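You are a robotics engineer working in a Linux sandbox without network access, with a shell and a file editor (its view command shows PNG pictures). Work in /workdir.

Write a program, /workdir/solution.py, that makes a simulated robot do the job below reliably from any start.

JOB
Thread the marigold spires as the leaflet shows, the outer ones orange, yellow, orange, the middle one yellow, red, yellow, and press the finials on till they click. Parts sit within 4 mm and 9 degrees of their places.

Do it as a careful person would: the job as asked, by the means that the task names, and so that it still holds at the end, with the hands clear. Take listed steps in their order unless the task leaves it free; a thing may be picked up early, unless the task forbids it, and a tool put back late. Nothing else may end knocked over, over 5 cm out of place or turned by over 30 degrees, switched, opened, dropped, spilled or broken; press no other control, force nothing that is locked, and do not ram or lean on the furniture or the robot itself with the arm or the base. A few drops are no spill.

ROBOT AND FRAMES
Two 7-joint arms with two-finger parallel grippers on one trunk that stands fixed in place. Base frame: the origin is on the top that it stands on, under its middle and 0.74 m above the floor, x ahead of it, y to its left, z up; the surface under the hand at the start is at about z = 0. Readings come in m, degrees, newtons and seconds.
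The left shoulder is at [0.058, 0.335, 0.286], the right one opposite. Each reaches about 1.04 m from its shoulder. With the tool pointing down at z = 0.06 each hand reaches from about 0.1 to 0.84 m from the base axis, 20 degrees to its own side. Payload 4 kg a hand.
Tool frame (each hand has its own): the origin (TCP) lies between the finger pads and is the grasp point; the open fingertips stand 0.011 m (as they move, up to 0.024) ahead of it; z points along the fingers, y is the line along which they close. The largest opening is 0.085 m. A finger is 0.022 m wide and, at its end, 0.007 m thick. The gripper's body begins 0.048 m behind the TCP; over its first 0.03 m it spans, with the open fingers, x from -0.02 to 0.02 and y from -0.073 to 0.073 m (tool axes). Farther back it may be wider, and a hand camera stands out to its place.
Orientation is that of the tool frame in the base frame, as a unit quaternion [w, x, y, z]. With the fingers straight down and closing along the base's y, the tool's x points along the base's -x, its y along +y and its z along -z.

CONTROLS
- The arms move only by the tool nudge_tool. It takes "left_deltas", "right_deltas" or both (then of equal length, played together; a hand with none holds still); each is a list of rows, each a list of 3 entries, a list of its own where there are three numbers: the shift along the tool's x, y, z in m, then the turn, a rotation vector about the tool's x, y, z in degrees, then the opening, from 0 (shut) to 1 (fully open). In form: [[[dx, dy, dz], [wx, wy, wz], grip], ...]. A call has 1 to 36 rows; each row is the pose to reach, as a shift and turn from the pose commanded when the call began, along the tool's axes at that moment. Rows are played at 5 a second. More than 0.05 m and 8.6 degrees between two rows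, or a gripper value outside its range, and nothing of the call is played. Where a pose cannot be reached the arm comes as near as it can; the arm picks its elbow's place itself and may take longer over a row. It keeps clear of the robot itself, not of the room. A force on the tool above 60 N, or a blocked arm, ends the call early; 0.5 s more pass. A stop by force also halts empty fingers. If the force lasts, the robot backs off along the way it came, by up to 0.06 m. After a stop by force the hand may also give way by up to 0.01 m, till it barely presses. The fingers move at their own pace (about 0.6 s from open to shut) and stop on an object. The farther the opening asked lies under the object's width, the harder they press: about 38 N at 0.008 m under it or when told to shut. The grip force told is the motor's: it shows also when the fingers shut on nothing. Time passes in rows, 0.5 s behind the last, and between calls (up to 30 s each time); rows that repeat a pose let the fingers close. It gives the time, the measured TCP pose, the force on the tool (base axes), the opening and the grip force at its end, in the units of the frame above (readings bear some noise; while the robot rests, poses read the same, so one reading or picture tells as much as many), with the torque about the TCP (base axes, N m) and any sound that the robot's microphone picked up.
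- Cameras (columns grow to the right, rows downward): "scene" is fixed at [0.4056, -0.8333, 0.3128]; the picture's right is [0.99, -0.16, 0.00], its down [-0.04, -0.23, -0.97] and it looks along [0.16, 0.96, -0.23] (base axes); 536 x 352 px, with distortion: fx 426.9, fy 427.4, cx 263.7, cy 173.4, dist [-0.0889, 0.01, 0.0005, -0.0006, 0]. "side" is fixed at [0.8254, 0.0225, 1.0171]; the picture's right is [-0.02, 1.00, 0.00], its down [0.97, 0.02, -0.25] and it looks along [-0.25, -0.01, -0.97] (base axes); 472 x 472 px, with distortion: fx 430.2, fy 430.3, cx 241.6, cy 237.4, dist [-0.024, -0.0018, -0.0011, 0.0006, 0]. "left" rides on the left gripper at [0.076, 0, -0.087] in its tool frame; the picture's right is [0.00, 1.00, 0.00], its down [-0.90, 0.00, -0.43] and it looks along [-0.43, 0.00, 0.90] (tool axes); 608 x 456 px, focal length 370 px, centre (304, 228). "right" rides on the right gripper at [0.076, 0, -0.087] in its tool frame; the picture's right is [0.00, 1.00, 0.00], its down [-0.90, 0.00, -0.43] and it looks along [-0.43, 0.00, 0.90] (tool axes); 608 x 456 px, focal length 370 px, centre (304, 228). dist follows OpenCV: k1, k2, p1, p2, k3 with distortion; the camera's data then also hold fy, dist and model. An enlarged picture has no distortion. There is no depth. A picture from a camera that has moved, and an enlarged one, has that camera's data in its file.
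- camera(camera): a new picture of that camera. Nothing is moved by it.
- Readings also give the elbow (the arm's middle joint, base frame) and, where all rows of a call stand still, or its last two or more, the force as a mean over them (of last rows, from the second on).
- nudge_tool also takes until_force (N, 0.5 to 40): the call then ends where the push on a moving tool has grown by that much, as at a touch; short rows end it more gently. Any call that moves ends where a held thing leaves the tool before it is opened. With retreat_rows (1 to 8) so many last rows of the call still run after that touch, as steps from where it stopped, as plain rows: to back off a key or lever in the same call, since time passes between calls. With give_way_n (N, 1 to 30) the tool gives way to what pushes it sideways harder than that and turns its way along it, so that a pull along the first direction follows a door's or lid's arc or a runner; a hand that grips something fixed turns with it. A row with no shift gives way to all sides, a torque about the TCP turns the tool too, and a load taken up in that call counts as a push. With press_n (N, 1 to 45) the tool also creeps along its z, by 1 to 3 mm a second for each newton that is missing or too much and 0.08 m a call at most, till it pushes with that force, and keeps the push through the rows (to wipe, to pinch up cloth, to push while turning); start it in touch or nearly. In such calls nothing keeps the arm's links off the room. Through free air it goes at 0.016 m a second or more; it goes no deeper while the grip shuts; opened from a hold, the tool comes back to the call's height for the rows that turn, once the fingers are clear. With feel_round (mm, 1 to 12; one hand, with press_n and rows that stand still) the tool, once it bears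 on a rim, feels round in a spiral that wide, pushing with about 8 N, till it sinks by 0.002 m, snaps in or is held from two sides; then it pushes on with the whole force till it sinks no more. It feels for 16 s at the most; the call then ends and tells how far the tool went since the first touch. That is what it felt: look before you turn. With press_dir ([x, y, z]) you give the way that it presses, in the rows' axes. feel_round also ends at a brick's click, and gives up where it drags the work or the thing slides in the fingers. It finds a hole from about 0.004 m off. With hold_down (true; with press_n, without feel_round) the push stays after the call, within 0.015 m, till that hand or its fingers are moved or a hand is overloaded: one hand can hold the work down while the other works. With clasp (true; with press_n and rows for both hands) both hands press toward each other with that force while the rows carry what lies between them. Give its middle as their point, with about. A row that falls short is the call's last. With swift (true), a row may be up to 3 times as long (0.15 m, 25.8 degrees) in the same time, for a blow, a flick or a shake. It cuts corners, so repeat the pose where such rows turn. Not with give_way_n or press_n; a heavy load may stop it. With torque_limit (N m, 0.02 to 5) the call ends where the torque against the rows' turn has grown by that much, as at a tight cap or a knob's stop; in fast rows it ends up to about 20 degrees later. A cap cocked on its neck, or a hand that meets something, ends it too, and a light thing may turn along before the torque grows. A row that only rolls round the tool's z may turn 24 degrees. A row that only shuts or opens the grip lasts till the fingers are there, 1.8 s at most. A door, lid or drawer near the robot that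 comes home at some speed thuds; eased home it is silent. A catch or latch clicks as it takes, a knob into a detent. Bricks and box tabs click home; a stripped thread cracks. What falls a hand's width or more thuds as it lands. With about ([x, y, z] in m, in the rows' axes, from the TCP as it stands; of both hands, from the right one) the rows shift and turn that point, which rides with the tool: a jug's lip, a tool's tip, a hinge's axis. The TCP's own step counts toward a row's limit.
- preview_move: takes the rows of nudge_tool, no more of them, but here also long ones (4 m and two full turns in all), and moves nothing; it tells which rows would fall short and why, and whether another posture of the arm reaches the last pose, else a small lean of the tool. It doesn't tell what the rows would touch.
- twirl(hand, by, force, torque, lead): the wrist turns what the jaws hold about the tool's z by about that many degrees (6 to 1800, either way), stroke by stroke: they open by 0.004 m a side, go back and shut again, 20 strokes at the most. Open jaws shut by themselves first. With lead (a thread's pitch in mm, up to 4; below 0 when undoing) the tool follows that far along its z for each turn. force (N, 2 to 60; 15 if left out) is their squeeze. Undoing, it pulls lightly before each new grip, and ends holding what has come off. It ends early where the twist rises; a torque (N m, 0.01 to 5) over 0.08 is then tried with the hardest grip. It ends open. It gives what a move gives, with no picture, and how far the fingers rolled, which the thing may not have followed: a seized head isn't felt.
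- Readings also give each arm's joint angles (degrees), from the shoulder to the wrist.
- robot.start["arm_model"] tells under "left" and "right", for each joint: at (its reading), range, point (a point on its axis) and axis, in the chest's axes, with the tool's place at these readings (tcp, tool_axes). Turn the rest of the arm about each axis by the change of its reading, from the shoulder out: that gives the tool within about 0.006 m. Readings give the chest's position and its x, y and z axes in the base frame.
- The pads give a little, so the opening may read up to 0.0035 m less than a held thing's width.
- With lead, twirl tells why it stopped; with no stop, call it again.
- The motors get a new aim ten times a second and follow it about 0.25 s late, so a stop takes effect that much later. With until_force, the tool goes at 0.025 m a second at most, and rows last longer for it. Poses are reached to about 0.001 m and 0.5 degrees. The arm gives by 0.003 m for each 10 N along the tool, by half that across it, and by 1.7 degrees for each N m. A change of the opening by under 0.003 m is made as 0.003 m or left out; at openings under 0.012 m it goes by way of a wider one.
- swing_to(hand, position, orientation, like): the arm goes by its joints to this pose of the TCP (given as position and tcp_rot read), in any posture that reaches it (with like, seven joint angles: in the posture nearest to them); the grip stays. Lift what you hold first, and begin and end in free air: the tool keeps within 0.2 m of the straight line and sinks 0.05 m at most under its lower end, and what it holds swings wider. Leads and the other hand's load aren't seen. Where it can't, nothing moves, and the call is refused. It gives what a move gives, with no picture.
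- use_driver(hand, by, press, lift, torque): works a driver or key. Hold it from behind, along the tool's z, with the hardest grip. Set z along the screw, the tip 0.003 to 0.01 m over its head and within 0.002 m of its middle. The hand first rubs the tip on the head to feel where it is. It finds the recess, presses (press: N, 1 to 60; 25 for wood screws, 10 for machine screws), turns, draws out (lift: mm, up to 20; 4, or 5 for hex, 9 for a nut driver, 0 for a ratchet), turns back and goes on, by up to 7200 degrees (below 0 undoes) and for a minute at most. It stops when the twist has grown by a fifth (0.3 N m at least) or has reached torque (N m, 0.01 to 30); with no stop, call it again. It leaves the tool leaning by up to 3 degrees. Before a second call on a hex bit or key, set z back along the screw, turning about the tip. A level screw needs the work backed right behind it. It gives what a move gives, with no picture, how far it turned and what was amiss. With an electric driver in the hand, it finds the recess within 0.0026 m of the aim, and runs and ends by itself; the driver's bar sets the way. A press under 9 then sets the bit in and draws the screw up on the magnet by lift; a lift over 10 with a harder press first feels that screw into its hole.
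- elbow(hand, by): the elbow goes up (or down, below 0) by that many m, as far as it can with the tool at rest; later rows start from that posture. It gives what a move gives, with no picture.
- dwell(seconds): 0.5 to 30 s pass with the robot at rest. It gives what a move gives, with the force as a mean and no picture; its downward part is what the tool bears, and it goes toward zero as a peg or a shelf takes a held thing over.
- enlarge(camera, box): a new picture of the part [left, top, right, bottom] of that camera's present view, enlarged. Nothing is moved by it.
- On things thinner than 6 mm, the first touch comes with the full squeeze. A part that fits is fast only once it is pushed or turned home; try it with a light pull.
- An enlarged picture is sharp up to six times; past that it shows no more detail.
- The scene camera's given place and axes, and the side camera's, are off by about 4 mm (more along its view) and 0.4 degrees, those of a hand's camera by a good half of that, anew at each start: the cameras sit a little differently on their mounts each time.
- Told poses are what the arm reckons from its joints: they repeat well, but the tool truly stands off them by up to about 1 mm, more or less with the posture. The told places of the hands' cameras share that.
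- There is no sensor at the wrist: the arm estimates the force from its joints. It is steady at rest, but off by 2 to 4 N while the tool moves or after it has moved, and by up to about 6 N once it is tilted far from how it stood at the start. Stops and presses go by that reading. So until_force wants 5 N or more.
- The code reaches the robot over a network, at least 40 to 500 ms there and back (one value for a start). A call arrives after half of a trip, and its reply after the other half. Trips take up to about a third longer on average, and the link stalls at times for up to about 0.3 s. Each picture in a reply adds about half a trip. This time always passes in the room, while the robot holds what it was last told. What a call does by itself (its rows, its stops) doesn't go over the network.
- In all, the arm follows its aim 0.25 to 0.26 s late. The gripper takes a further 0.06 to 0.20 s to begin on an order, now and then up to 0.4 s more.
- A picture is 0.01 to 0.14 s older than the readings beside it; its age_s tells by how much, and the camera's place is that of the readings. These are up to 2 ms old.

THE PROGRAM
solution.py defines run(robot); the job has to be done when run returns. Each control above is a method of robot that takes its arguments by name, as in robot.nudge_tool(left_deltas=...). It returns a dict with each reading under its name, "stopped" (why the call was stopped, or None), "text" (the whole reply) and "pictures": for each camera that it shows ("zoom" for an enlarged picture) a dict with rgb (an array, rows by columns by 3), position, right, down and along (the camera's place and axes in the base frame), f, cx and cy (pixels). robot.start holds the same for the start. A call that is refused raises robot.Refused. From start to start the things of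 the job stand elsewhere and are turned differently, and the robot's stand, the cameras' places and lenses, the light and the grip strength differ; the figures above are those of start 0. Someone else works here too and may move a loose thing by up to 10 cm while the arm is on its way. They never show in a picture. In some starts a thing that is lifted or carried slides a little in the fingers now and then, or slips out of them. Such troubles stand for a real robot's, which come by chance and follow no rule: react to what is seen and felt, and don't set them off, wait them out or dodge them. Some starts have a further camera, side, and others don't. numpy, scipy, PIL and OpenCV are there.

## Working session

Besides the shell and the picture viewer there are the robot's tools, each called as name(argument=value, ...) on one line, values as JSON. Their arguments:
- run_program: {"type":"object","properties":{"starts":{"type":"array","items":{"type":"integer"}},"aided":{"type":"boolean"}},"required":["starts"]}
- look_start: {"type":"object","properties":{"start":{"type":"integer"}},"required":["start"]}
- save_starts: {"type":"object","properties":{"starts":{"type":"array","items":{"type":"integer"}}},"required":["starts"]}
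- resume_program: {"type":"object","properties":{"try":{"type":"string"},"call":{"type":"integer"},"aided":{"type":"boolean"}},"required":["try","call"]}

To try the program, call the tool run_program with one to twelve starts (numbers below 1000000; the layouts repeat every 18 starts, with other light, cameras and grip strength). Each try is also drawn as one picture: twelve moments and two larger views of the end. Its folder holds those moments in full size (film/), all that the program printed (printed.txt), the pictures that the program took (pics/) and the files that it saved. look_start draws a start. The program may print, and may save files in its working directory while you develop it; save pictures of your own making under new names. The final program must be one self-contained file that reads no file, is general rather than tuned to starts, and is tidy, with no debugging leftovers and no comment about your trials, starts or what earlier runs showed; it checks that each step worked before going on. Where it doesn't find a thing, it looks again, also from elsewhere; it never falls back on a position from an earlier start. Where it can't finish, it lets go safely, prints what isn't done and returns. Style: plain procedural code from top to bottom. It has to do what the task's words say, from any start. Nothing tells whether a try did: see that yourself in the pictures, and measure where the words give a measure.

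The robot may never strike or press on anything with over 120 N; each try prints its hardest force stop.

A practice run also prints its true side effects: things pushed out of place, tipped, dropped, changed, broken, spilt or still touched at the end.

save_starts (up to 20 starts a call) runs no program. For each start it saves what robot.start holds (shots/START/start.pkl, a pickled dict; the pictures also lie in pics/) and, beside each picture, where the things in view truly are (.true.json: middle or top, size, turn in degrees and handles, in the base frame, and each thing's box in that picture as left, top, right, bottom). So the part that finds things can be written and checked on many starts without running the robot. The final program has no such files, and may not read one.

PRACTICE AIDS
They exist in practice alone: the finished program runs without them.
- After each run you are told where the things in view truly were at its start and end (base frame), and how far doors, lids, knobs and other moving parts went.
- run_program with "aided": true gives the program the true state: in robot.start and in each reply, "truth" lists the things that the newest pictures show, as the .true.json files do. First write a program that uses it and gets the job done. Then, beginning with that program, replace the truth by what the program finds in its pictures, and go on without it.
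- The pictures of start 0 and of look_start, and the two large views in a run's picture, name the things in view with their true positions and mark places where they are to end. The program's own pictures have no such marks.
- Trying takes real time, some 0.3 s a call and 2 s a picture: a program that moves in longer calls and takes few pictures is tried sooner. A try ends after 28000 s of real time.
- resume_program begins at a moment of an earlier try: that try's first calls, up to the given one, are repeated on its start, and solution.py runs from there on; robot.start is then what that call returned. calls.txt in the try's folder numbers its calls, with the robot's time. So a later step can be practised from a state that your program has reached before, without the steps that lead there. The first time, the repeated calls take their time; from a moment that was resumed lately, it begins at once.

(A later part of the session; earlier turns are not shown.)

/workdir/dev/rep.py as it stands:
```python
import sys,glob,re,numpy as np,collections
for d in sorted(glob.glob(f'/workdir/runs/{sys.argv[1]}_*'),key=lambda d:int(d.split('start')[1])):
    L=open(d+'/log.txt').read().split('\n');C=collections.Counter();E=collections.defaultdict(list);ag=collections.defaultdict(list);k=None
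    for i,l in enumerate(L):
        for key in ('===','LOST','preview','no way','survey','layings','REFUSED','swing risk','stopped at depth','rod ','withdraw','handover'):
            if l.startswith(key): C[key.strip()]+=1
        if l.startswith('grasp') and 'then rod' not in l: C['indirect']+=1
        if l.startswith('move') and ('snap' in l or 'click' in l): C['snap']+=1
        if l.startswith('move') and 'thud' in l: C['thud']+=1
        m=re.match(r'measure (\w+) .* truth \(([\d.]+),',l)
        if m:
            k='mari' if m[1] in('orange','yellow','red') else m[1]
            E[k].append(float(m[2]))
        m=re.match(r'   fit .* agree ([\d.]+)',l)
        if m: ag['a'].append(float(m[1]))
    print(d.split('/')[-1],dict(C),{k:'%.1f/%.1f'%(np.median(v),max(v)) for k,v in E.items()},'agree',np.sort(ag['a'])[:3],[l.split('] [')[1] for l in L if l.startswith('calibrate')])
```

View /workdir/runs/032_start49/film.png

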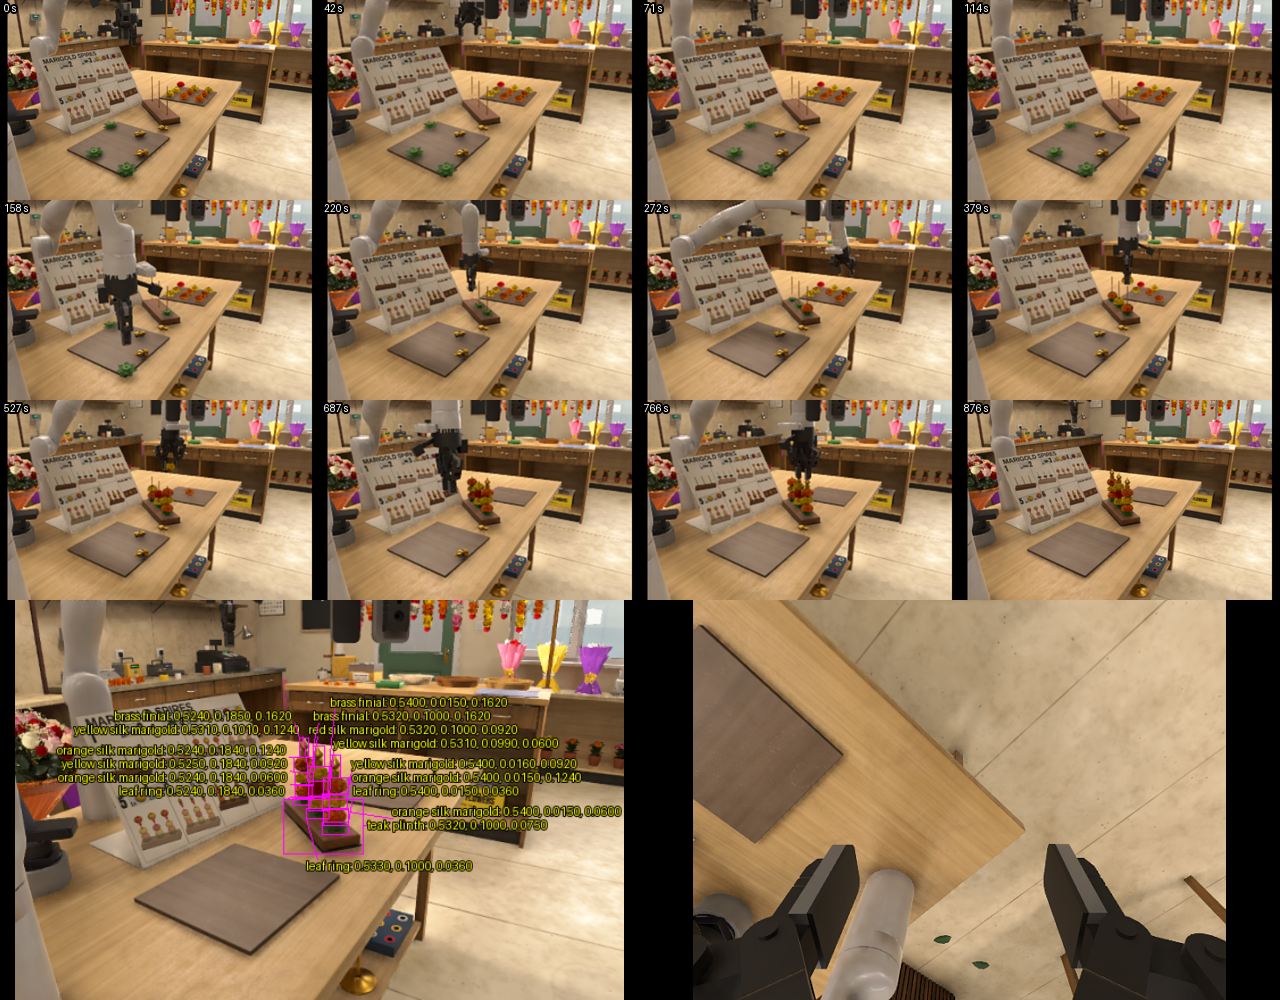

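run_program(starts=[51,52,53,54,55,56,57,58,59,60,61,62])

```text
start 51: the program ran to its end; ended at 847 s after 604 calls; force stops 0; side effects: none; picture: runs/033_start51/film.png
truly, at the start (base frame, m): teak plinth middle [0.514, 0.012, 0.075], turned -47.0 degrees; leaf ring middle [0.548, -0.354, 0.016], turned -5.0 degrees; leaf ring middle [0.51, -0.266, 0.016], turned -158.0 degrees; leaf ring middle [0.534, -0.187, 0.016], turned -133.0 degrees; orange silk marigold middle [0.649, 0.221, 0.024], turned -175.0 degrees; yellow silk marigold middle [0.635, 0.381, 0.024], turned -135.0 degrees; orange silk marigold middle [0.642, 0.301, 0.024], turned -95.0 degrees; yellow silk marigold middle [0.556, 0.374, 0.024], turned -55.0 degrees; red silk marigold middle [0.472, 0.394, 0.024], turned 176.0 degrees; yellow silk marigold middle [0.489, 0.208, 0.024], turned 25.0 degrees; orange silk marigold middle [0.569, 0.215, 0.024], turned 65.0 degrees; yellow silk marigold middle [0.483, 0.288, 0.024], turned 105.0 degrees; orange silk marigold middle [0.562, 0.295, 0.024], turned 145.0 degrees; brass finial middle [0.641, -0.378, 0.019], turned 90.0 degrees; brass finial middle [0.628, -0.298, 0.019], turned 67.0 degrees; brass finial middle [0.621, -0.176, 0.019], turned 102.0 degrees
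truly, at the end (base frame, m): teak plinth middle [0.514, 0.012, 0.075], turned -46.0 degrees; leaf ring middle [0.513, 0.012, 0.036], turned 3.0 degrees; leaf ring middle [0.572, -0.05, 0.036], turned -162.0 degrees; leaf ring middle [0.455, 0.074, 0.036], turned -135.0 degrees; orange silk marigold middle [0.454, 0.074, 0.124], turned -171.0 degrees; yellow silk marigold middle [0.454, 0.074, 0.092], turned -130.0 degrees; orange silk marigold middle [0.571, -0.049, 0.06], turned -97.0 degrees; yellow silk marigold middle [0.571, -0.049, 0.092], turned -57.0 degrees; red silk marigold middle [0.513, 0.012, 0.092], turned 179.0 degrees; yellow silk marigold middle [0.513, 0.013, 0.124], turned 22.0 degrees; orange silk marigold middle [0.454, 0.073, 0.06], turned 71.0 degrees; yellow silk marigold middle [0.513, 0.013, 0.06], turned 109.0 degrees; orange silk marigold middle [0.572, -0.049, 0.124], turned 138.0 degrees; brass finial middle [0.514, 0.012, 0.162], turned 170.0 degrees; brass finial middle [0.572, -0.049, 0.162], turned 151.0 degrees; brass finial middle [0.455, 0.074, 0.162], turned 147.0 degrees
end t=847 surveys 1 troubles 0

start 52: the program ran to its end; ended at 911 s after 593 calls; force stops 0; side effects: none; picture: runs/033_start52/film.png
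truly, at the start (base frame, m): teak plinth middle [0.456, 0.058, 0.075], turned 135.0 degrees; leaf ring middle [0.242, -0.12, 0.013], turned 84.0 degrees; leaf ring middle [0.344, -0.05, 0.016], turned 52.0 degrees; leaf ring middle [0.407, -0.124, 0.016], turned -122.0 degrees; orange silk marigold middle [0.704, 0.104, 0.024], turned 128.0 degrees; yellow silk marigold middle [0.85, 0.171, 0.024], turned -40.0 degrees; orange silk marigold middle [0.767, 0.153, 0.024], turned -152.0 degrees; yellow silk marigold middle [0.781, 0.265, 0.024], turned -112.0 degrees; red silk marigold middle [0.719, 0.356, 0.024], turned 13.0 degrees; yellow silk marigold middle [0.606, 0.229, 0.024], turned -32.0 degrees; orange silk marigold middle [0.655, 0.166, 0.024], turned 8.0 degrees; yellow silk marigold middle [0.669, 0.279, 0.024], turned 48.0 degrees; orange silk marigold middle [0.718, 0.216, 0.024], turned 88.0 degrees; brass finial middle [0.336, -0.262, 0.019], turned -102.0 degrees; brass finial middle [0.392, -0.269, 0.019], turned 147.0 degrees; brass finial middle [0.444, -0.245, 0.019], turned -95.0 degrees
truly, at the end (base frame, m): teak plinth middle [0.456, 0.058, 0.075], turned 135.0 degrees; leaf ring middle [0.396, 0.118, 0.036], turned 91.0 degrees; leaf ring middle [0.456, 0.059, 0.036], turned 52.0 degrees; leaf ring middle [0.516, -0.001, 0.036], turned -107.0 degrees; orange silk marigold middle [0.395, 0.117, 0.124], turned 107.0 degrees; yellow silk marigold middle [0.456, 0.059, 0.06], turned -67.0 degrees; orange silk marigold middle [0.394, 0.118, 0.06], turned -176.0 degrees; yellow silk marigold middle [0.515, -0.001, 0.092], turned -104.0 degrees; red silk marigold middle [0.456, 0.058, 0.092], turned 28.0 degrees; yellow silk marigold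 middle [0.456, 0.057, 0.124], turned -21.0 degrees; orange silk marigold middle [0.516, -0.001, 0.06], turned 11.0 degrees; yellow silk marigold middle [0.395, 0.119, 0.092], turned 51.0 degrees; orange silk marigold middle [0.515, -0.001, 0.124], turned 94.0 degrees; brass finial middle [0.395, 0.118, 0.162], turned -159.0 degrees; brass finial middle [0.516, -0.001, 0.162], turned -128.0 degrees; brass finial middle [0.456, 0.058, 0.162], turned -171.0 degrees
end t=910 surveys 2 troubles 1

start 53: the program ran to its end; ended at 864 s after 617 calls; force stops 0; side effects: none; picture: runs/033_start53/film.png
truly, at the start (base frame, m): teak plinth middle [0.502, 0.09, 0.075], turned 153.0 degrees; leaf ring middle [0.502, -0.215, 0.016], turned -37.0 degrees; leaf ring middle [0.355, -0.236, 0.016], turned 169.0 degrees; leaf ring middle [0.339, -0.052, 0.016], turned 104.0 degrees; orange silk marigold middle [0.751, 0.089, 0.024], turned 141.0 degrees; yellow silk marigold middle [0.877, 0.191, 0.024], turned 145.0 degrees; orange silk marigold middle [0.802, 0.152, 0.024], turned -139.0 degrees; yellow silk marigold middle [0.79, 0.264, 0.024], turned -99.0 degrees; red silk marigold middle [0.713, 0.305, 0.024], turned 143.0 degrees; yellow silk marigold middle [0.627, 0.19, 0.024], turned -19.0 degrees; orange silk marigold middle [0.689, 0.14, 0.024], turned 21.0 degrees; yellow silk marigold middle [0.678, 0.252, 0.024], turned 61.0 degrees; orange silk marigold middle [0.74, 0.202, 0.024], turned 101.0 degrees; brass finial middle [0.258, -0.189, 0.019], turned -132.0 degrees; brass finial middle [0.435, -0.296, 0.01], turned -42.0 degrees; brass finial middle [0.467, -0.171, 0.029], turned 132.0 degrees
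truly, at the end (base frame, m): teak plinth middle [0.502, 0.09, 0.075], turned 153.0 degrees; leaf ring middle [0.578, 0.05, 0.036], turned -123.0 degrees; leaf ring middle [0.501, 0.089, 0.036], turned 158.0 degrees; leaf ring middle [0.426, 0.128, 0.036], turned 94.0 degrees; orange silk marigold middle [0.426, 0.128, 0.06], turned 147.0 degrees; yellow silk marigold middle [0.502, 0.091, 0.124], turned 142.0 degrees; orange silk marigold middle [0.578, 0.051, 0.124], turned -179.0 degrees; yellow silk marigold middle [0.576, 0.051, 0.092], turned -127.0 degrees; red silk marigold middle [0.501, 0.09, 0.092], turned 88.0 degrees; yellow silk marigold middle [0.502, 0.089, 0.06], turned -24.0 degrees; orange silk marigold middle [0.425, 0.129, 0.124], turned 78.0 degrees; yellow silk marigold middle [0.425, 0.128, 0.092], turned 53.0 degrees; orange silk marigold middle [0.576, 0.05, 0.06], turned 111.0 degrees; brass finial middle [0.577, 0.051, 0.162], turned -148.0 degrees; brass finial middle [0.502, 0.09, 0.162], turned -165.0 degrees; brass finial middle [0.426, 0.129, 0.162], turned 138.0 degrees
end t=864 surveys 2 troubles 1

start 54: the program ran to its end; ended at 997 s after 641 calls; force stops 0; side effects: none; picture: runs/033_start54/film.png
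truly, at the start (base frame, m): teak plinth middle [0.487, 0.048, 0.075], turned 97.0 degrees; leaf ring middle [0.309, -0.185, 0.016], turned 81.0 degrees; leaf ring middle [0.478, -0.229, 0.016], turned -139.0 degrees; leaf ring middle [0.271, -0.092, 0.014], turned -61.0 degrees; orange silk marigold middle [0.725, 0.098, 0.024], turned 128.0 degrees; yellow silk marigold middle [0.851, 0.197, 0.024], turned 168.0 degrees; orange silk marigold middle [0.788, 0.147, 0.024], turned -152.0 degrees; yellow silk marigold middle [0.801, 0.26, 0.024], turned -112.0 degrees; red silk marigold middle [0.752, 0.323, 0.024], turned -72.0 degrees; yellow silk marigold middle [0.626, 0.224, 0.024], turned -32.0 degrees; orange silk marigold middle [0.676, 0.161, 0.024], turned 8.0 degrees; yellow silk marigold middle [0.689, 0.273, 0.024], turned 48.0 degrees; orange silk marigold middle [0.738, 0.21, 0.024], turned 88.0 degrees; brass finial middle [0.314, -0.289, 0.018], turned -161.0 degrees; brass finial middle [0.409, -0.254, 0.018], turned 133.0 degrees; brass finial middle [0.452, -0.156, 0.018], turned -109.0 degrees
truly, at the end (base frame, m): teak plinth middle [0.486, 0.049, 0.075], turned 96.0 degrees; leaf ring middle [0.486, 0.049, 0.036], turned 56.0 degrees; leaf ring middle [0.495, -0.035, 0.036], turned -151.0 degrees; leaf ring middle [0.478, 0.134, 0.036], turned -126.0 degrees; orange silk marigold middle [0.496, -0.036, 0.124], turned 132.0 degrees; yellow silk marigold middle [0.478, 0.133, 0.092], turned -165.0 degrees; orange silk marigold middle [0.478, 0.133, 0.124], turned -120.0 degrees; yellow silk marigold middle [0.487, 0.049, 0.124], turned -90.0 degrees; red silk marigold middle [0.487, 0.049, 0.092], turned -62.0 degrees; yellow silk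 marigold middle [0.487, 0.048, 0.06], turned -40.0 degrees; orange silk marigold middle [0.495, -0.035, 0.06], turned -2.0 degrees; yellow silk marigold middle [0.495, -0.035, 0.092], turned 32.0 degrees; orange silk marigold middle [0.478, 0.134, 0.06], turned 72.0 degrees; brass finial middle [0.486, 0.049, 0.162], turned -165.0 degrees; brass finial middle [0.477, 0.133, 0.162], turned 98.0 degrees; brass finial middle [0.495, -0.036, 0.162], turned -141.0 degrees
end t=996 surveys 2 troubles 1

start 55: the program ran to its end; ended at 1035 s after 597 calls; force stops 0; side effects: none; picture: runs/033_start55/film.png
truly, at the start (base frame, m): teak plinth middle [0.437, -0.096, 0.075], turned 70.0 degrees; leaf ring middle [0.354, -0.444, 0.015], turned -156.0 degrees; leaf ring middle [0.368, -0.284, 0.016], turned -80.0 degrees; leaf ring middle [0.578, -0.282, 0.016], turned -166.0 degrees; orange silk marigold middle [0.564, 0.121, 0.024], turned -176.0 degrees; yellow silk marigold middle [0.552, 0.28, 0.024], turned -136.0 degrees; orange silk marigold middle [0.558, 0.2, 0.024], turned -96.0 degrees; yellow silk marigold middle [0.472, 0.274, 0.024], turned -56.0 degrees; red silk marigold middle [0.379, 0.285, 0.024], turned -75.0 degrees; yellow silk marigold middle [0.405, 0.108, 0.024], turned 24.0 degrees; orange silk marigold middle [0.485, 0.114, 0.024], turned 64.0 degrees; yellow silk marigold middle [0.399, 0.188, 0.024], turned 104.0 degrees; orange silk marigold middle [0.478, 0.194, 0.024], turned 144.0 degrees; brass finial middle [0.611, -0.49, 0.012], turned 17.0 degrees; brass finial middle [0.642, -0.416, 0.01], turned 163.0 degrees; brass finial middle [0.612, -0.345, 0.011], turned -21.0 degrees
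truly, at the end (base frame, m): teak plinth middle [0.437, -0.097, 0.075], turned 70.0 degrees; leaf ring middle [0.466, -0.017, 0.036], turned 146.0 degrees; leaf ring middle [0.437, -0.096, 0.036], turned -78.0 degrees; leaf ring middle [0.408, -0.176, 0.036], turned -175.0 degrees; orange silk marigold middle [0.467, -0.018, 0.06], turned -178.0 degrees; yellow silk marigold middle [0.466, -0.017, 0.092], turned -130.0 degrees; orange silk marigold middle [0.467, -0.018, 0.124], turned -97.0 degrees; yellow silk marigold middle [0.437, -0.097, 0.06], turned -50.0 degrees; red silk marigold middle [0.437, -0.098, 0.092], turned -88.0 degrees; yellow silk marigold middle [0.436, -0.097, 0.124], turned 26.0 degrees; orange silk marigold middle [0.407, -0.177, 0.124], turned 82.0 degrees; yellow silk marigold middle [0.407, -0.176, 0.092], turned 105.0 degrees; orange silk marigold middle [0.408, -0.177, 0.06], turned 146.0 degrees; brass finial middle [0.408, -0.176, 0.162], turned -51.0 degrees; brass finial middle [0.466, -0.017, 0.162], turned 52.0 degrees; brass finial middle [0.437, -0.097, 0.162], turned -21.0 degrees
end t=1035 surveys 1 troubles 0

start 56: the program ran to its end; ended at 923 s after 606 calls; force stops 0; side effects: none; picture: runs/033_start56/film.png
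truly, at the start (base frame, m): teak plinth middle [0.426, 0.006, 0.075], turned 145.0 degrees; leaf ring middle [0.313, -0.132, 0.016], turned 83.0 degrees; leaf ring middle [0.201, -0.115, 0.016], turned -44.0 degrees; leaf ring middle [0.309, -0.349, 0.013], turned 165.0 degrees; orange silk marigold middle [0.667, 0.104, 0.024], turned 127.0 degrees; yellow silk marigold middle [0.795, 0.2, 0.024], turned 167.0 degrees; orange silk marigold middle [0.731, 0.152, 0.024], turned -153.0 degrees; yellow silk marigold middle [0.748, 0.264, 0.024], turned -113.0 degrees; red silk marigold middle [0.704, 0.347, 0.024], turned -12.0 degrees; yellow silk marigold middle [0.572, 0.232, 0.024], turned -33.0 degrees; orange silk marigold middle [0.619, 0.168, 0.024], turned 7.0 degrees; yellow silk marigold middle [0.636, 0.28, 0.024], turned 47.0 degrees; orange silk marigold middle [0.683, 0.216, 0.024], turned 87.0 degrees; brass finial middle [0.272, -0.239, 0.018], turned -135.0 degrees; brass finial middle [0.332, -0.208, 0.019], turned 172.0 degrees; brass finial middle [0.42, -0.096, 0.01], turned -118.0 degrees
truly, at the end (base frame, m): teak plinth middle [0.426, 0.006, 0.075], turned 145.0 degrees; leaf ring middle [0.497, -0.042, 0.036], turned 70.0 degrees; leaf ring middle [0.357, 0.055, 0.036], turned -43.0 degrees; leaf ring middle [0.426, 0.007, 0.036], turned 153.0 degrees; orange silk marigold middle [0.496, -0.041, 0.06], turned 131.0 degrees; yellow silk marigold middle [0.427, 0.007, 0.06], turned 140.0 degrees; orange silk marigold middle [0.356, 0.055, 0.06], turned -145.0 degrees; yellow silk marigold middle [0.426, 0.007, 0.124], turned -107.0 degrees; red silk marigold middle [0.426, 0.006, 0.092], turned -7.0 degrees; yellow silk marigold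 middle [0.496, -0.042, 0.092], turned -37.0 degrees; orange silk marigold middle [0.357, 0.055, 0.124], turned 33.0 degrees; yellow silk marigold middle [0.357, 0.055, 0.092], turned 52.0 degrees; orange silk marigold middle [0.496, -0.042, 0.124], turned 102.0 degrees; brass finial middle [0.496, -0.042, 0.162], turned -141.0 degrees; brass finial middle [0.356, 0.054, 0.162], turned 45.0 degrees; brass finial middle [0.426, 0.006, 0.162], turned -33.0 degrees
end t=923 surveys 2 troubles 1

start 57: the program ran to its end; ended at 1028 s after 737 calls; force stops 0; side effects: none; picture: runs/033_start57/film.png
truly, at the start (base frame, m): teak plinth middle [0.547, 0.11, 0.075], turned 163.0 degrees; leaf ring middle [0.209, -0.092, 0.016], turned 50.0 degrees; leaf ring middle [0.389, -0.243, 0.016], turned 124.0 degrees; leaf ring middle [0.319, 0.028, 0.014], turned 160.0 degrees; orange silk marigold middle [0.718, 0.163, 0.024], turned 125.0 degrees; yellow silk marigold middle [0.848, 0.255, 0.024], turned 165.0 degrees; orange silk marigold middle [0.783, 0.209, 0.024], turned -155.0 degrees; yellow silk marigold middle [0.802, 0.321, 0.024], turned -115.0 degrees; red silk marigold middle [0.754, 0.425, 0.024], turned 152.0 degrees; yellow silk marigold middle [0.626, 0.294, 0.024], turned -35.0 degrees; orange silk marigold middle [0.672, 0.229, 0.024], turned 5.0 degrees; yellow silk marigold middle [0.691, 0.34, 0.024], turned 45.0 degrees; orange silk marigold middle [0.737, 0.275, 0.024], turned 85.0 degrees; brass finial middle [0.237, -0.153, 0.018], turned 123.0 degrees; brass finial middle [0.352, -0.168, 0.018], turned -75.0 degrees; brass finial middle [0.436, -0.187, 0.018], turned -159.0 degrees
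truly, at the end (base frame, m): teak plinth middle [0.547, 0.11, 0.075], turned 163.0 degrees; leaf ring middle [0.548, 0.11, 0.036], turned 52.0 degrees; leaf ring middle [0.629, 0.086, 0.036], turned 118.0 degrees; leaf ring middle [0.465, 0.135, 0.036], turned 148.0 degrees; orange silk marigold middle [0.466, 0.135, 0.124], turned 64.0 degrees; yellow silk marigold middle [0.465, 0.134, 0.092], turned 113.0 degrees; orange silk marigold middle [0.628, 0.086, 0.06], turned -163.0 degrees; yellow silk marigold middle [0.547, 0.109, 0.124], turned -140.0 degrees; red silk marigold middle [0.547, 0.11, 0.092], turned 135.0 degrees; yellow silk marigold middle [0.627, 0.085, 0.092], turned -38.0 degrees; orange silk marigold middle [0.628, 0.084, 0.124], turned -12.0 degrees; yellow silk marigold middle [0.548, 0.111, 0.06], turned 59.0 degrees; orange silk marigold middle [0.465, 0.135, 0.06], turned 77.0 degrees; brass finial middle [0.628, 0.085, 0.162], turned -171.0 degrees; brass finial middle [0.547, 0.11, 0.162], turned 69.0 degrees; brass finial middle [0.466, 0.135, 0.162], turned -135.0 degrees
end t=1028 surveys 4 troubles 3

start 58: the program ran to its end; ended at 946 s after 582 calls; force stops 0; side effects: none; picture: runs/033_start58/film.png
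truly, at the start (base frame, m): teak plinth middle [0.518, 0.132, 0.075], turned -157.0 degrees; leaf ring middle [0.207, -0.125, 0.016], turned -59.0 degrees; leaf ring middle [0.251, -0.046, 0.016], turned 81.0 degrees; leaf ring middle [0.34, 0.039, 0.016], turned 44.0 degrees; orange silk marigold middle [0.757, 0.17, 0.024], turned 135.0 degrees; yellow silk marigold middle [0.87, 0.283, 0.024], turned 175.0 degrees; orange silk marigold middle [0.813, 0.226, 0.024], turned -145.0 degrees; yellow silk marigold middle [0.813, 0.339, 0.024], turned -105.0 degrees; red silk marigold middle [0.78, 0.424, 0.024], turned 129.0 degrees; yellow silk marigold middle [0.643, 0.283, 0.024], turned -25.0 degrees; orange silk marigold middle [0.7, 0.226, 0.024], turned 15.0 degrees; yellow silk marigold middle [0.7, 0.339, 0.024], turned 55.0 degrees; orange silk marigold middle [0.757, 0.283, 0.024], turned 95.0 degrees; brass finial middle [0.321, -0.224, 0.019], turned -41.0 degrees; brass finial middle [0.354, -0.14, 0.019], turned -81.0 degrees; brass finial middle [0.507, -0.152, 0.01], turned -24.0 degrees
truly, at the end (base frame, m): teak plinth middle [0.518, 0.132, 0.075], turned -157.0 degrees; leaf ring middle [0.597, 0.164, 0.036], turned -63.0 degrees; leaf ring middle [0.519, 0.132, 0.036], turned 56.0 degrees; leaf ring middle [0.44, 0.099, 0.036], turned 53.0 degrees; orange silk marigold middle [0.596, 0.165, 0.06], turned 123.0 degrees; yellow silk marigold middle [0.518, 0.133, 0.06], turned 81.0 degrees; orange silk marigold middle [0.44, 0.099, 0.06], turned -153.0 degrees; yellow silk marigold middle [0.597, 0.165, 0.092], turned -82.0 degrees; red silk marigold middle [0.517, 0.132, 0.092], turned 80.0 degrees; yellow silk marigold middle [0.439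, 0.099, 0.092], turned -28.0 degrees; orange silk marigold middle [0.597, 0.166, 0.124], turned 11.0 degrees; yellow silk marigold middle [0.517, 0.132, 0.124], turned 37.0 degrees; orange silk marigold middle [0.439, 0.1, 0.124], turned 98.0 degrees; brass finial middle [0.439, 0.099, 0.162], turned -170.0 degrees; brass finial middle [0.518, 0.132, 0.162], turned 45.0 degrees; brass finial middle [0.596, 0.165, 0.162], turned -87.0 degrees
end t=946 surveys 1 troubles 0

start 59: the program ran to its end; ended at 1084 s after 635 calls; force stops 0; side effects: none; picture: runs/033_start59/film.png
truly, at the start (base frame, m): teak plinth middle [0.503, 0.013, 0.075], turned 122.0 degrees; leaf ring middle [0.478, -0.277, 0.008], turned 142.0 degrees; leaf ring middle [0.314, -0.288, 0.016], turned 70.0 degrees; leaf ring middle [0.195, -0.187, 0.016], turned 163.0 degrees; orange silk marigold middle [0.755, 0.093, 0.024], turned 147.0 degrees; yellow silk marigold middle [0.842, 0.227, 0.024], turned -173.0 degrees; orange silk marigold middle [0.798, 0.16, 0.024], turned -133.0 degrees; yellow silk marigold middle [0.775, 0.27, 0.024], turned -93.0 degrees; red silk marigold middle [0.726, 0.342, 0.024], turned 78.0 degrees; yellow silk marigold middle [0.621, 0.18, 0.024], turned -13.0 degrees; orange silk marigold middle [0.688, 0.136, 0.024], turned 27.0 degrees; yellow silk marigold middle [0.664, 0.247, 0.024], turned 67.0 degrees; orange silk marigold middle [0.731, 0.203, 0.024], turned 107.0 degrees; brass finial middle [0.371, -0.299, 0.019], turned 148.0 degrees; brass finial middle [0.349, -0.203, 0.019], turned 178.0 degrees; brass finial middle [0.395, -0.132, 0.019], turned -22.0 degrees
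truly, at the end (base frame, m): teak plinth middle [0.503, 0.013, 0.075], turned 122.0 degrees; leaf ring middle [0.458, 0.085, 0.036], turned 144.0 degrees; leaf ring middle [0.547, -0.059, 0.036], turned 45.0 degrees; leaf ring middle [0.503, 0.012, 0.036], turned 166.0 degrees; orange silk marigold middle [0.458, 0.084, 0.06], turned 125.0 degrees; yellow silk marigold middle [0.504, 0.013, 0.06], turned 139.0 degrees; orange silk marigold middle [0.549, -0.059, 0.06], turned -141.0 degrees; yellow silk marigold middle [0.548, -0.06, 0.092], turned -116.0 degrees; red silk marigold middle [0.504, 0.013, 0.092], turned 52.0 degrees; yellow silk marigold middle [0.459, 0.084, 0.092], turned -28.0 degrees; orange silk marigold middle [0.548, -0.06, 0.124], turned -77.0 degrees; yellow silk marigold middle [0.503, 0.012, 0.124], turned 98.0 degrees; orange silk marigold middle [0.457, 0.085, 0.124], turned 61.0 degrees; brass finial middle [0.548, -0.06, 0.162], turned -69.0 degrees; brass finial middle [0.503, 0.013, 0.162], turned -140.0 degrees; brass finial middle [0.458, 0.085, 0.162], turned 45.0 degrees
end t=1083 surveys 3 troubles 2

start 60: the program ran to its end; ended at 947 s after 582 calls; force stops 0; side effects: none; picture: runs/033_start60/film.png
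truly, at the start (base frame, m): teak plinth middle [0.499, 0.069, 0.075], turned -124.0 degrees; leaf ring middle [0.188, -0.171, 0.014], turned 19.0 degrees; leaf ring middle [0.305, -0.202, 0.016], turned 97.0 degrees; leaf ring middle [0.404, -0.321, 0.013], turned -29.0 degrees; orange silk marigold middle [0.746, 0.118, 0.024], turned 131.0 degrees; yellow silk marigold middle [0.867, 0.222, 0.024], turned 171.0 degrees; orange silk marigold middle [0.807, 0.17, 0.024], turned -149.0 degrees; yellow silk marigold middle [0.815, 0.283, 0.024], turned -109.0 degrees; red silk marigold middle [0.736, 0.372, 0.024], turned 102.0 degrees; yellow silk marigold middle [0.642, 0.24, 0.024], turned -29.0 degrees; orange silk marigold middle [0.694, 0.179, 0.024], turned 11.0 degrees; yellow silk marigold middle [0.703, 0.292, 0.024], turned 51.0 degrees; orange silk marigold middle [0.755, 0.231, 0.024], turned 91.0 degrees; brass finial middle [0.249, -0.135, 0.018], turned 1.0 degrees; brass finial middle [0.346, -0.141, 0.018], turned -151.0 degrees; brass finial middle [0.536, -0.238, 0.011], turned 125.0 degrees
truly, at the end (base frame, m): teak plinth middle [0.499, 0.069, 0.075], turned -124.0 degrees; leaf ring middle [0.547, 0.139, 0.036], turned 16.0 degrees; leaf ring middle [0.453, -0.003, 0.036], turned 49.0 degrees; leaf ring middle [0.5, 0.068, 0.036], turned -48.0 degrees; orange silk marigold middle [0.452, -0.002, 0.124], turned 108.0 degrees; yellow silk marigold middle [0.453, -0.002, 0.092], turned -155.0 degrees; orange silk marigold middle [0.453, -0.002, 0.06], turned -157.0 degrees; yellow silk marigold middle [0.5, 0.069, 0.06], turned -115.0 degrees; red silk marigold middle [0.499, 0.068, 0.092], turned 63.0 degrees; yellow silk marigold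 middle [0.546, 0.139, 0.092], turned -28.0 degrees; orange silk marigold middle [0.546, 0.14, 0.06], turned 23.0 degrees; yellow silk marigold middle [0.5, 0.068, 0.124], turned 45.0 degrees; orange silk marigold middle [0.547, 0.139, 0.124], turned 68.0 degrees; brass finial middle [0.452, -0.002, 0.162], turned -129.0 degrees; brass finial middle [0.499, 0.069, 0.162], turned 147.0 degrees; brass finial middle [0.547, 0.139, 0.162], turned -137.0 degrees
end t=947 surveys 1 troubles 0

start 61: the program ran to its end; ended at 958 s after 593 calls; force stops 0; side effects: none; picture: runs/033_start61/film.png
truly, at the start (base frame, m): teak plinth middle [0.45, 0.033, 0.075], turned 141.0 degrees; leaf ring middle [0.31, -0.214, 0.016], turned -85.0 degrees; leaf ring middle [0.243, -0.13, 0.013], turned 64.0 degrees; leaf ring middle [0.439, -0.223, 0.016], turned 25.0 degrees; orange silk marigold middle [0.744, 0.101, 0.024], turned 145.0 degrees; yellow silk marigold middle [0.848, 0.224, 0.024], turned -172.0 degrees; orange silk marigold middle [0.79, 0.167, 0.024], turned -135.0 degrees; yellow silk marigold middle [0.771, 0.278, 0.024], turned -95.0 degrees; red silk marigold middle [0.705, 0.324, 0.024], turned -55.0 degrees; yellow silk marigold middle [0.613, 0.193, 0.024], turned -15.0 degrees; orange silk marigold middle [0.679, 0.147, 0.024], turned 25.0 degrees; yellow silk marigold middle [0.659, 0.259, 0.024], turned 65.0 degrees; orange silk marigold middle [0.725, 0.213, 0.024], turned 105.0 degrees; brass finial middle [0.387, -0.327, 0.018], turned 77.0 degrees; brass finial middle [0.422, -0.302, 0.018], turned -29.0 degrees; brass finial middle [0.473, -0.108, 0.01], turned -100.0 degrees
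truly, at the end (base frame, m): teak plinth middle [0.45, 0.033, 0.075], turned 141.0 degrees; leaf ring middle [0.449, 0.033, 0.036], turned -77.0 degrees; leaf ring middle [0.384, 0.085, 0.036], turned 66.0 degrees; leaf ring middle [0.515, -0.022, 0.036], turned 24.0 degrees; orange silk marigold middle [0.385, 0.086, 0.124], turned 136.0 degrees; yellow silk marigold middle [0.516, -0.02, 0.092], turned 153.0 degrees; orange silk marigold middle [0.516, -0.02, 0.06], turned -131.0 degrees; yellow silk marigold middle [0.449, 0.032, 0.06], turned -120.0 degrees; red silk marigold middle [0.45, 0.032, 0.092], turned -62.0 degrees; yellow silk marigold middle [0.45, 0.032, 0.124], turned -6.0 degrees; orange silk marigold middle [0.383, 0.086, 0.06], turned 6.0 degrees; yellow silk marigold middle [0.384, 0.085, 0.092], turned 52.0 degrees; orange silk marigold middle [0.516, -0.021, 0.124], turned 88.0 degrees; brass finial middle [0.384, 0.086, 0.162], turned 117.0 degrees; brass finial middle [0.516, -0.021, 0.162], turned -89.0 degrees; brass finial middle [0.45, 0.033, 0.162], turned 15.0 degrees
end t=958 surveys 1 troubles 0

start 62: the program ran to its end; ended at 1674 s after 1027 calls; force stops 0; side effects: none; picture: runs/033_start62/film.png
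truly, at the start (base frame, m): teak plinth middle [0.499, 0.009, 0.075], turned 83.0 degrees; leaf ring middle [0.718, -0.256, 0.015], turned 65.0 degrees; leaf ring middle [0.464, -0.308, 0.013], turned 92.0 degrees; leaf ring middle [0.543, -0.268, 0.016], turned 10.0 degrees; orange silk marigold middle [0.664, 0.229, 0.024], turned -171.0 degrees; yellow silk marigold middle [0.64, 0.387, 0.024], turned -131.0 degrees; orange silk marigold middle [0.652, 0.308, 0.024], turned -91.0 degrees; yellow silk marigold middle [0.561, 0.375, 0.024], turned -51.0 degrees; red silk marigold middle [0.459, 0.371, 0.024], turned -10.0 degrees; yellow silk marigold middle [0.506, 0.204, 0.024], turned 29.0 degrees; orange silk marigold middle [0.585, 0.217, 0.024], turned 69.0 degrees; yellow silk marigold middle [0.494, 0.284, 0.024], turned 109.0 degrees; orange silk marigold middle [0.573, 0.296, 0.024], turned 149.0 degrees; brass finial middle [0.641, -0.404, 0.018], turned 12.0 degrees; brass finial middle [0.654, -0.352, 0.018], turned 135.0 degrees; brass finial middle [0.702, -0.134, 0.01], turned -109.0 degrees
truly, at the end (base frame, m): teak plinth middle [0.569, -0.012, 0.075], turned 80.0 degrees; leaf ring middle [0.584, 0.071, 0.036], turned 44.0 degrees; leaf ring middle [0.569, -0.013, 0.036], turned 17.0 degrees; leaf ring middle [0.552, -0.096, 0.036], turned -4.0 degrees; orange silk marigold middle [0.585, 0.071, 0.06], turned -166.0 degrees; yellow silk marigold middle [0.568, -0.012, 0.124], turned -160.0 degrees; orange silk marigold middle [0.553, -0.097, 0.124], turned -83.0 degrees; yellow silk marigold middle [0.553, -0.095, 0.092], turned -58.0 degrees; red silk marigold middle [0.568, -0.013, 0.092], turned -27.0 degrees; yellow silk marigold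 middle [0.568, -0.012, 0.06], turned 24.0 degrees; orange silk marigold middle [0.584, 0.071, 0.124], turned 65.0 degrees; yellow silk marigold middle [0.584, 0.072, 0.092], turned 109.0 degrees; orange silk marigold middle [0.554, -0.095, 0.06], turned 153.0 degrees; brass finial middle [0.554, -0.096, 0.162], turned 104.0 degrees; brass finial middle [0.589, -0.194, 0.01], turned 67.0 degrees; brass finial middle [0.569, -0.012, 0.162], turned -3.0 degrees
Stopped: no part (finial) could be got onto its rod
Not done on rod 3: finial
end t=1674 surveys 16 troubles 15
```

```bash
cd /workdir; python3 dev/rep.py 033 | cut -c1-220; ls runs/033_start62; grep -h "stack" runs/033_*/log.txt | awk -F'] \\[' '{print $2}' | sort | uniq -c; grep -n -E "^===|stack|^survey|no way|LOST|preview|layings|^grasp|thud" runs/033_start62/log.txt | cut -c1-210 | tail -70
```

```text
033_start51 {'survey': 1, '===': 15, 'rod': 17, 'stopped at depth': 3, 'snap': 3} {} agree [0.52 0.54 0.55] ['-0.6365, 0.1338, 7.0897] miss 0.1343', '0.0174, -0.8361, 4.5154] miss 0.2636']
033_start52 {'survey': 2, '===': 16, 'rod': 15, 'stopped at depth': 1, 'snap': 3} {} agree [0.   0.7  0.72] ['2.286, 1.8418, -2.616] miss 0.199', '-1.2298, 2.9838, -3.483] miss 0.2638']
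033_start53 {'survey': 2, '===': 17, 'rod': 15, 'stopped at depth': 1, 'snap': 3, 'indirect': 1, 'layings': 1} {} agree [0.01 0.71 0.75] ['-0.584, 0.3526, 3.9899] miss 0.2274', '-2.8531, 1.3781, 0.7018] miss 0.1419']
033_start54 {'survey': 2, '===': 16, 'rod': 17, 'stopped at depth': 2, 'snap': 3, 'withdraw': 1} {} agree [0.14 0.64 0.67] ['-0.3905, -1.0044, 1.0119] miss 0.3258', '1.5469, -1.362, -0.2937] miss 0.2576']
033_start55 {'survey': 1, '===': 17, 'rod': 15, 'stopped at depth': 3, 'indirect': 2, 'layings': 2, 'snap': 3} {} agree [0.69 0.7  0.75] ['-4.5336, -2.2651, -2.1321] miss 0.2372', '-0.345, 0.9712, 0.6612] miss 0.2114']
033_start56 {'survey': 2, '===': 16, 'rod': 15, 'stopped at depth': 1, 'snap': 3, 'LOST': 1, 'no way': 1} {} agree [0.68 0.68 0.73] ['1.537, 2.5644, -3.0254] miss 5.267', '1.3031, 0.3271, -1.2235] miss 0.2747', '0.2378, 
033_start57 {'survey': 4, '===': 19, 'rod': 15, 'no way': 4, 'LOST': 3, 'indirect': 2, 'handover': 1, 'layings': 1, 'snap': 3} {} agree [0.7  0.7  0.71] ['2.1524, -2.4775, -1.621] miss 0.3764', '2.5659, -1.9095, 1.9998] 
033_start58 {'survey': 1, '===': 15, 'rod': 16, 'snap': 3, 'withdraw': 1, 'REFUSED': 1} {} agree [0.65 0.68 0.69] ['0.1669, -0.5809, 0.5036] miss 0.212', '1.0635, 1.0919, -2.2829] miss 0.2623']
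033_start59 {'survey': 3, '===': 17, 'rod': 15, 'no way': 1, 'LOST': 1, 'stopped at depth': 1, 'snap': 3} {} agree [0.7  0.72 0.77] ['-0.9173, -0.2153, 0.7294] miss 0.0989', '-0.1239, 0.6295, -2.9767] miss 0.0685']
033_start60 {'survey': 1, '===': 15, 'rod': 15, 'no way': 1, 'stopped at depth': 1, 'REFUSED': 1, 'snap': 3, 'withdraw': 1} {} agree [0.58 0.7  0.7 ] ['-0.1248, -0.2571, 1.3209] miss 0.4393', '-1.6329, 0.6715, 0.3497] mi
033_start61 {'survey': 1, '===': 16, 'rod': 15, 'no way': 3, 'snap': 3, 'indirect': 1, 'layings': 1, 'withdraw': 1} {} agree [0.65 0.67 0.73] ['0.8387, 1.0109, 1.7551] miss 0.288', '0.7888, 0.8633, 3.8002] miss 0.2057']
033_start62 {'survey': 16, '===': 29, 'layings': 1, 'rod': 14, 'snap': 2, 'no way': 1, 'LOST': 1, 'indirect': 2} {} agree [0.28 0.3  0.31] ['-2.3046, -0.495, 1.9436] miss 0.1687', '-1.0563, -0.0878, -1.4552] miss 0.4118'
calls.txt
film
film.png
log.txt
pics
printed.txt
solution.py
      1 1.0, 1.0, 1.0, 1.0, 1.0, 0.99
     35 1.0, 1.0, 1.0, 1.0, 1.0, 1.0
24:survey [('yellow', [0.505, 0.202], 0.98), ('orange', [0.662, 0.227], 0.98), ('yellow', [0.495, 0.282], 0.98), ('orange', [0.572, 0.295], 0.97), ('red', [0.457, 0.37], 0.97), ('yellow', [0.56, 0.375], 0.97), 
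60:===  leaf rod [0.4901, -0.0768, 0.15] from [0.5425, -0.27, 0.008]
72:grasp right slant 0 then rod cost 1.1309 z [0.0, 0.0, -1.0] x [0.2588, 0.9659, 0.0]
90:layings [(-2.0, [0.514, -0.221, 0.017], [-0.0, 0.0, 1.0]), (-2.0, [0.594, -0.218, 0.017], [-0.0, 0.0, 1.0]), (-2.0, [0.514, -0.221, 0.017], [0.0, 0.0, 1.0])]
116:survey [('yellow', [0.505, 0.205], 0.98), ('orange', [0.572, 0.297], 0.98), ('yellow', [0.56, 0.375], 0.97), ('orange', [0.662, 0.23], 0.97), ('yellow', [0.492, 0.285], 0.97), ('red', [0.457, 0.372], 0.97),
117:===  leaf rod [0.5532, -0.0944, 0.15] from [0.515, -0.22, 0.008]
127:grasp right slant 0 then rod cost 1.0011 z [0.0, 0.0, -1.0] x [1.0, -0.0, 0.0]
156:===  leaf rod [0.5679, -0.0107, 0.15] from [0.4675, -0.305, 0.008]
166:grasp right slant 12 then rod cost 2.6116 z [0.0629, -0.0239, -0.9977] x [0.9822, 0.1787, 0.0577]
195:===  leaf rod [0.5827, 0.073, 0.15] from [0.715, -0.2575, 0.008]
207:grasp right slant -24 then rod cost 5.6155 z [0.0353, 0.0015, -0.9994] x [0.9985, 0.0416, 0.0353]
236:===  orange rod [0.5539, -0.0968, 0.15] from [0.5725, 0.2975, 0.008]
249:grasp left slant 0 then rod cost 0.4397 z [0.0, 0.0, -1.0] x [0.7934, -0.6088, 0.0]
279:===  yellow rod [0.5689, -0.0126, 0.15] from [0.505, 0.205, 0.008]
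290:grasp left slant 0 then rod cost 0.0238 z [0.0, 0.0, -1.0] x [0.866, -0.5, 0.0]
324:===  orange rod [0.5844, 0.0707, 0.15] from [0.6625, 0.23, 0.008]
335:grasp left slant 0 then rod cost 0.0558 z [0.0, 0.0, -1.0] x [0.7934, -0.6088, 0.0]
364:===  yellow rod [0.554, -0.0958, 0.15] from [0.56, 0.375, 0.008]
376:grasp left slant 0 then rod cost 0.1536 z [0.0, 0.0, -1.0] x [0.866, -0.5, 0.0]
406:===  red rod [0.5694, -0.0119, 0.15] from [0.4575, 0.3725, 0.008]
418:grasp left slant 0 then rod cost 0.0025 z [0.0, 0.0, -1.0] x [0.866, -0.5, 0.0]
448:===  yellow rod [0.5849, 0.0719, 0.15] from [0.4925, 0.285, 0.008]
460:grasp left slant 0 then rod cost 0.0029 z [0.0, 0.0, -1.0] x [0.7071, -0.7071, 0.0]
489:===  orange rod [0.5539, -0.0956, 0.15] from [0.6525, 0.31, 0.008]
500:grasp left slant 0 then rod cost 0.147 z [0.0, 0.0, -1.0] x [0.7071, -0.7071, 0.0]
529:===  yellow rod [0.5696, -0.0121, 0.15] from [0.64, 0.3875, 0.008]
540:grasp left slant 0 then rod cost 0.0033 z [0.0, 0.0, -1.0] x [0.866, -0.5, 0.0]
569:===  orange rod [0.5848, 0.0717, 0.15] from [0.585, 0.2175, 0.008]
580:grasp left slant 0 then rod cost 0.0022 z [0.0, 0.0, -1.0] x [0.7071, -0.7071, 0.0]
620:   stack ['leaf', 'orange', 'yellow', 'orange'] [1.0, 1.0, 1.0, 1.0, 1.0, 1.0] [0.0, 1.5]
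621:===  finial rod [0.554, -0.0954, 0.15] from [0.6425, -0.4025, 0.008]
633:grasp right slant 48 then rod cost 2.285 z [-0.0015, 0.6255, -0.7803] x [-0.0019, 0.7803, 0.6255]
676:   stack ['leaf', 'yellow', 'red', 'yellow'] [1.0, 1.0, 1.0, 1.0, 1.0, 1.0] [-3.0, -1.5]
677:===  finial rod [0.5696, -0.0119, 0.15] from [0.6357, -0.3632, 0.0173]
687:grasp right slant 72 then rod cost 5.8684 z [-0.2091, -0.1359, -0.9684] x [-0.8119, -0.5278, 0.2494]
695:swing right [0.5896, -0.225, 0.2411] err [21.7, -47.8, -20.0] dq [32, -9, -2, 32, 36, -12, 96] off [-19, 11, -3, -29, -20, 19, -26] dt=4.3 ['heard: thud', 'stopped (right hand): the held thing left the tool
696:no way right [0.5649, 0.0173, 0.1935]
697:LOST
717:survey [('finial', [0.55, -0.168], 0.67), ('finial', [0.705, -0.133], 0.63)]
718:===  finial rod [0.5704, -0.0111, 0.15] from [0.55, -0.1675, 0.008]
747:survey [('finial', [0.552, -0.168], 0.7), ('finial', [0.705, -0.135], 0.61)]
748:===  finial rod [0.5704, -0.0111, 0.15] from [0.705, -0.135, 0.008]
756:grasp right slant 72 then rod cost 4.1522 z [0.254, -0.0749, -0.9643] x [0.925, -0.2726, 0.2648]
800:   stack ['leaf', 'orange', 'yellow', 'orange'] [1.0, 1.0, 1.0, 1.0, 1.0, 0.99] [-3.0, -1.5]
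801:===  finial rod [0.5851, 0.0726, 0.15] from [0.5525, -0.1675, 0.008]
833:survey [('finial', [0.55, -0.168], 0.67), ('finial', [0.535, -0.055], -0.96), ('finial', [0.557, 0.022], -0.79)]
834:===  finial rod [0.5822, 0.0705, 0.15] from [0.5575, 0.0225, 0.008]
860:survey [('finial', [0.552, -0.168], 0.65)]
861:===  finial rod [0.5851, 0.0726, 0.15] from [0.5525, -0.1675, 0.008]
890:survey [('finial', [0.552, -0.168], 0.7)]
891:===  finial rod [0.5851, 0.0726, 0.15] from [0.5525, -0.1675, 0.008]
920:survey [('finial', [0.55, -0.168], 0.68), ('finial', [0.532, -0.055], -0.92), ('finial', [0.557, 0.025], -0.78)]
921:===  finial rod [0.5827, 0.073, 0.15] from [0.5325, -0.055, 0.008]
947:survey [('finial', [0.55, -0.168], 0.68)]
948:===  finial rod [0.5851, 0.0726, 0.15] from [0.55, -0.1675, 0.008]
977:survey [('finial', [0.552, -0.168], 0.71)]
978:===  finial rod [0.5851, 0.0726, 0.15] from [0.5525, -0.1675, 0.008]
1008:survey [('finial', [0.55, -0.168], 0.68), ('finial', [0.535, -0.055], -1.0), ('finial', [0.557, 0.022], -0.79)]
1009:===  finial rod [0.5822, 0.0705, 0.15] from [0.5575, 0.0225, 0.008]
1035:survey [('finial', [0.55, -0.168], 0.69)]
1036:===  finial rod [0.5851, 0.0726, 0.15] from [0.55, -0.1675, 0.008]
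1065:survey [('finial', [0.552, -0.168], 0.73)]
1066:===  finial rod [0.5851, 0.0726, 0.15] from [0.5525, -0.1675, 0.008]
1076:grasp right slant 1040 then mat cost 45.1308 z [0.1116, 0.633, -0.766] x [-0.133, -0.7544, -0.6428]
1104:survey [('finial', [0.57, -0.178], 0.69), ('finial', [0.535, -0.055], -0.93), ('finial', [0.557, 0.022], -0.76)]
1105:===  finial rod [0.5822, 0.0705, 0.15] from [0.535, -0.055, 0.008]
1131:survey [('finial', [0.572, -0.178], 0.7)]
1132:===  finial rod [0.5851, 0.0726, 0.15] from [0.5725, -0.1775, 0.008]
1142:grasp right slant 1040 then mat cost 44.8345 z [0.2198, 0.604, -0.766] x [-0.262, -0.7198, -0.6428]
1170:survey [('finial', [0.587, -0.193], 0.71)]
```

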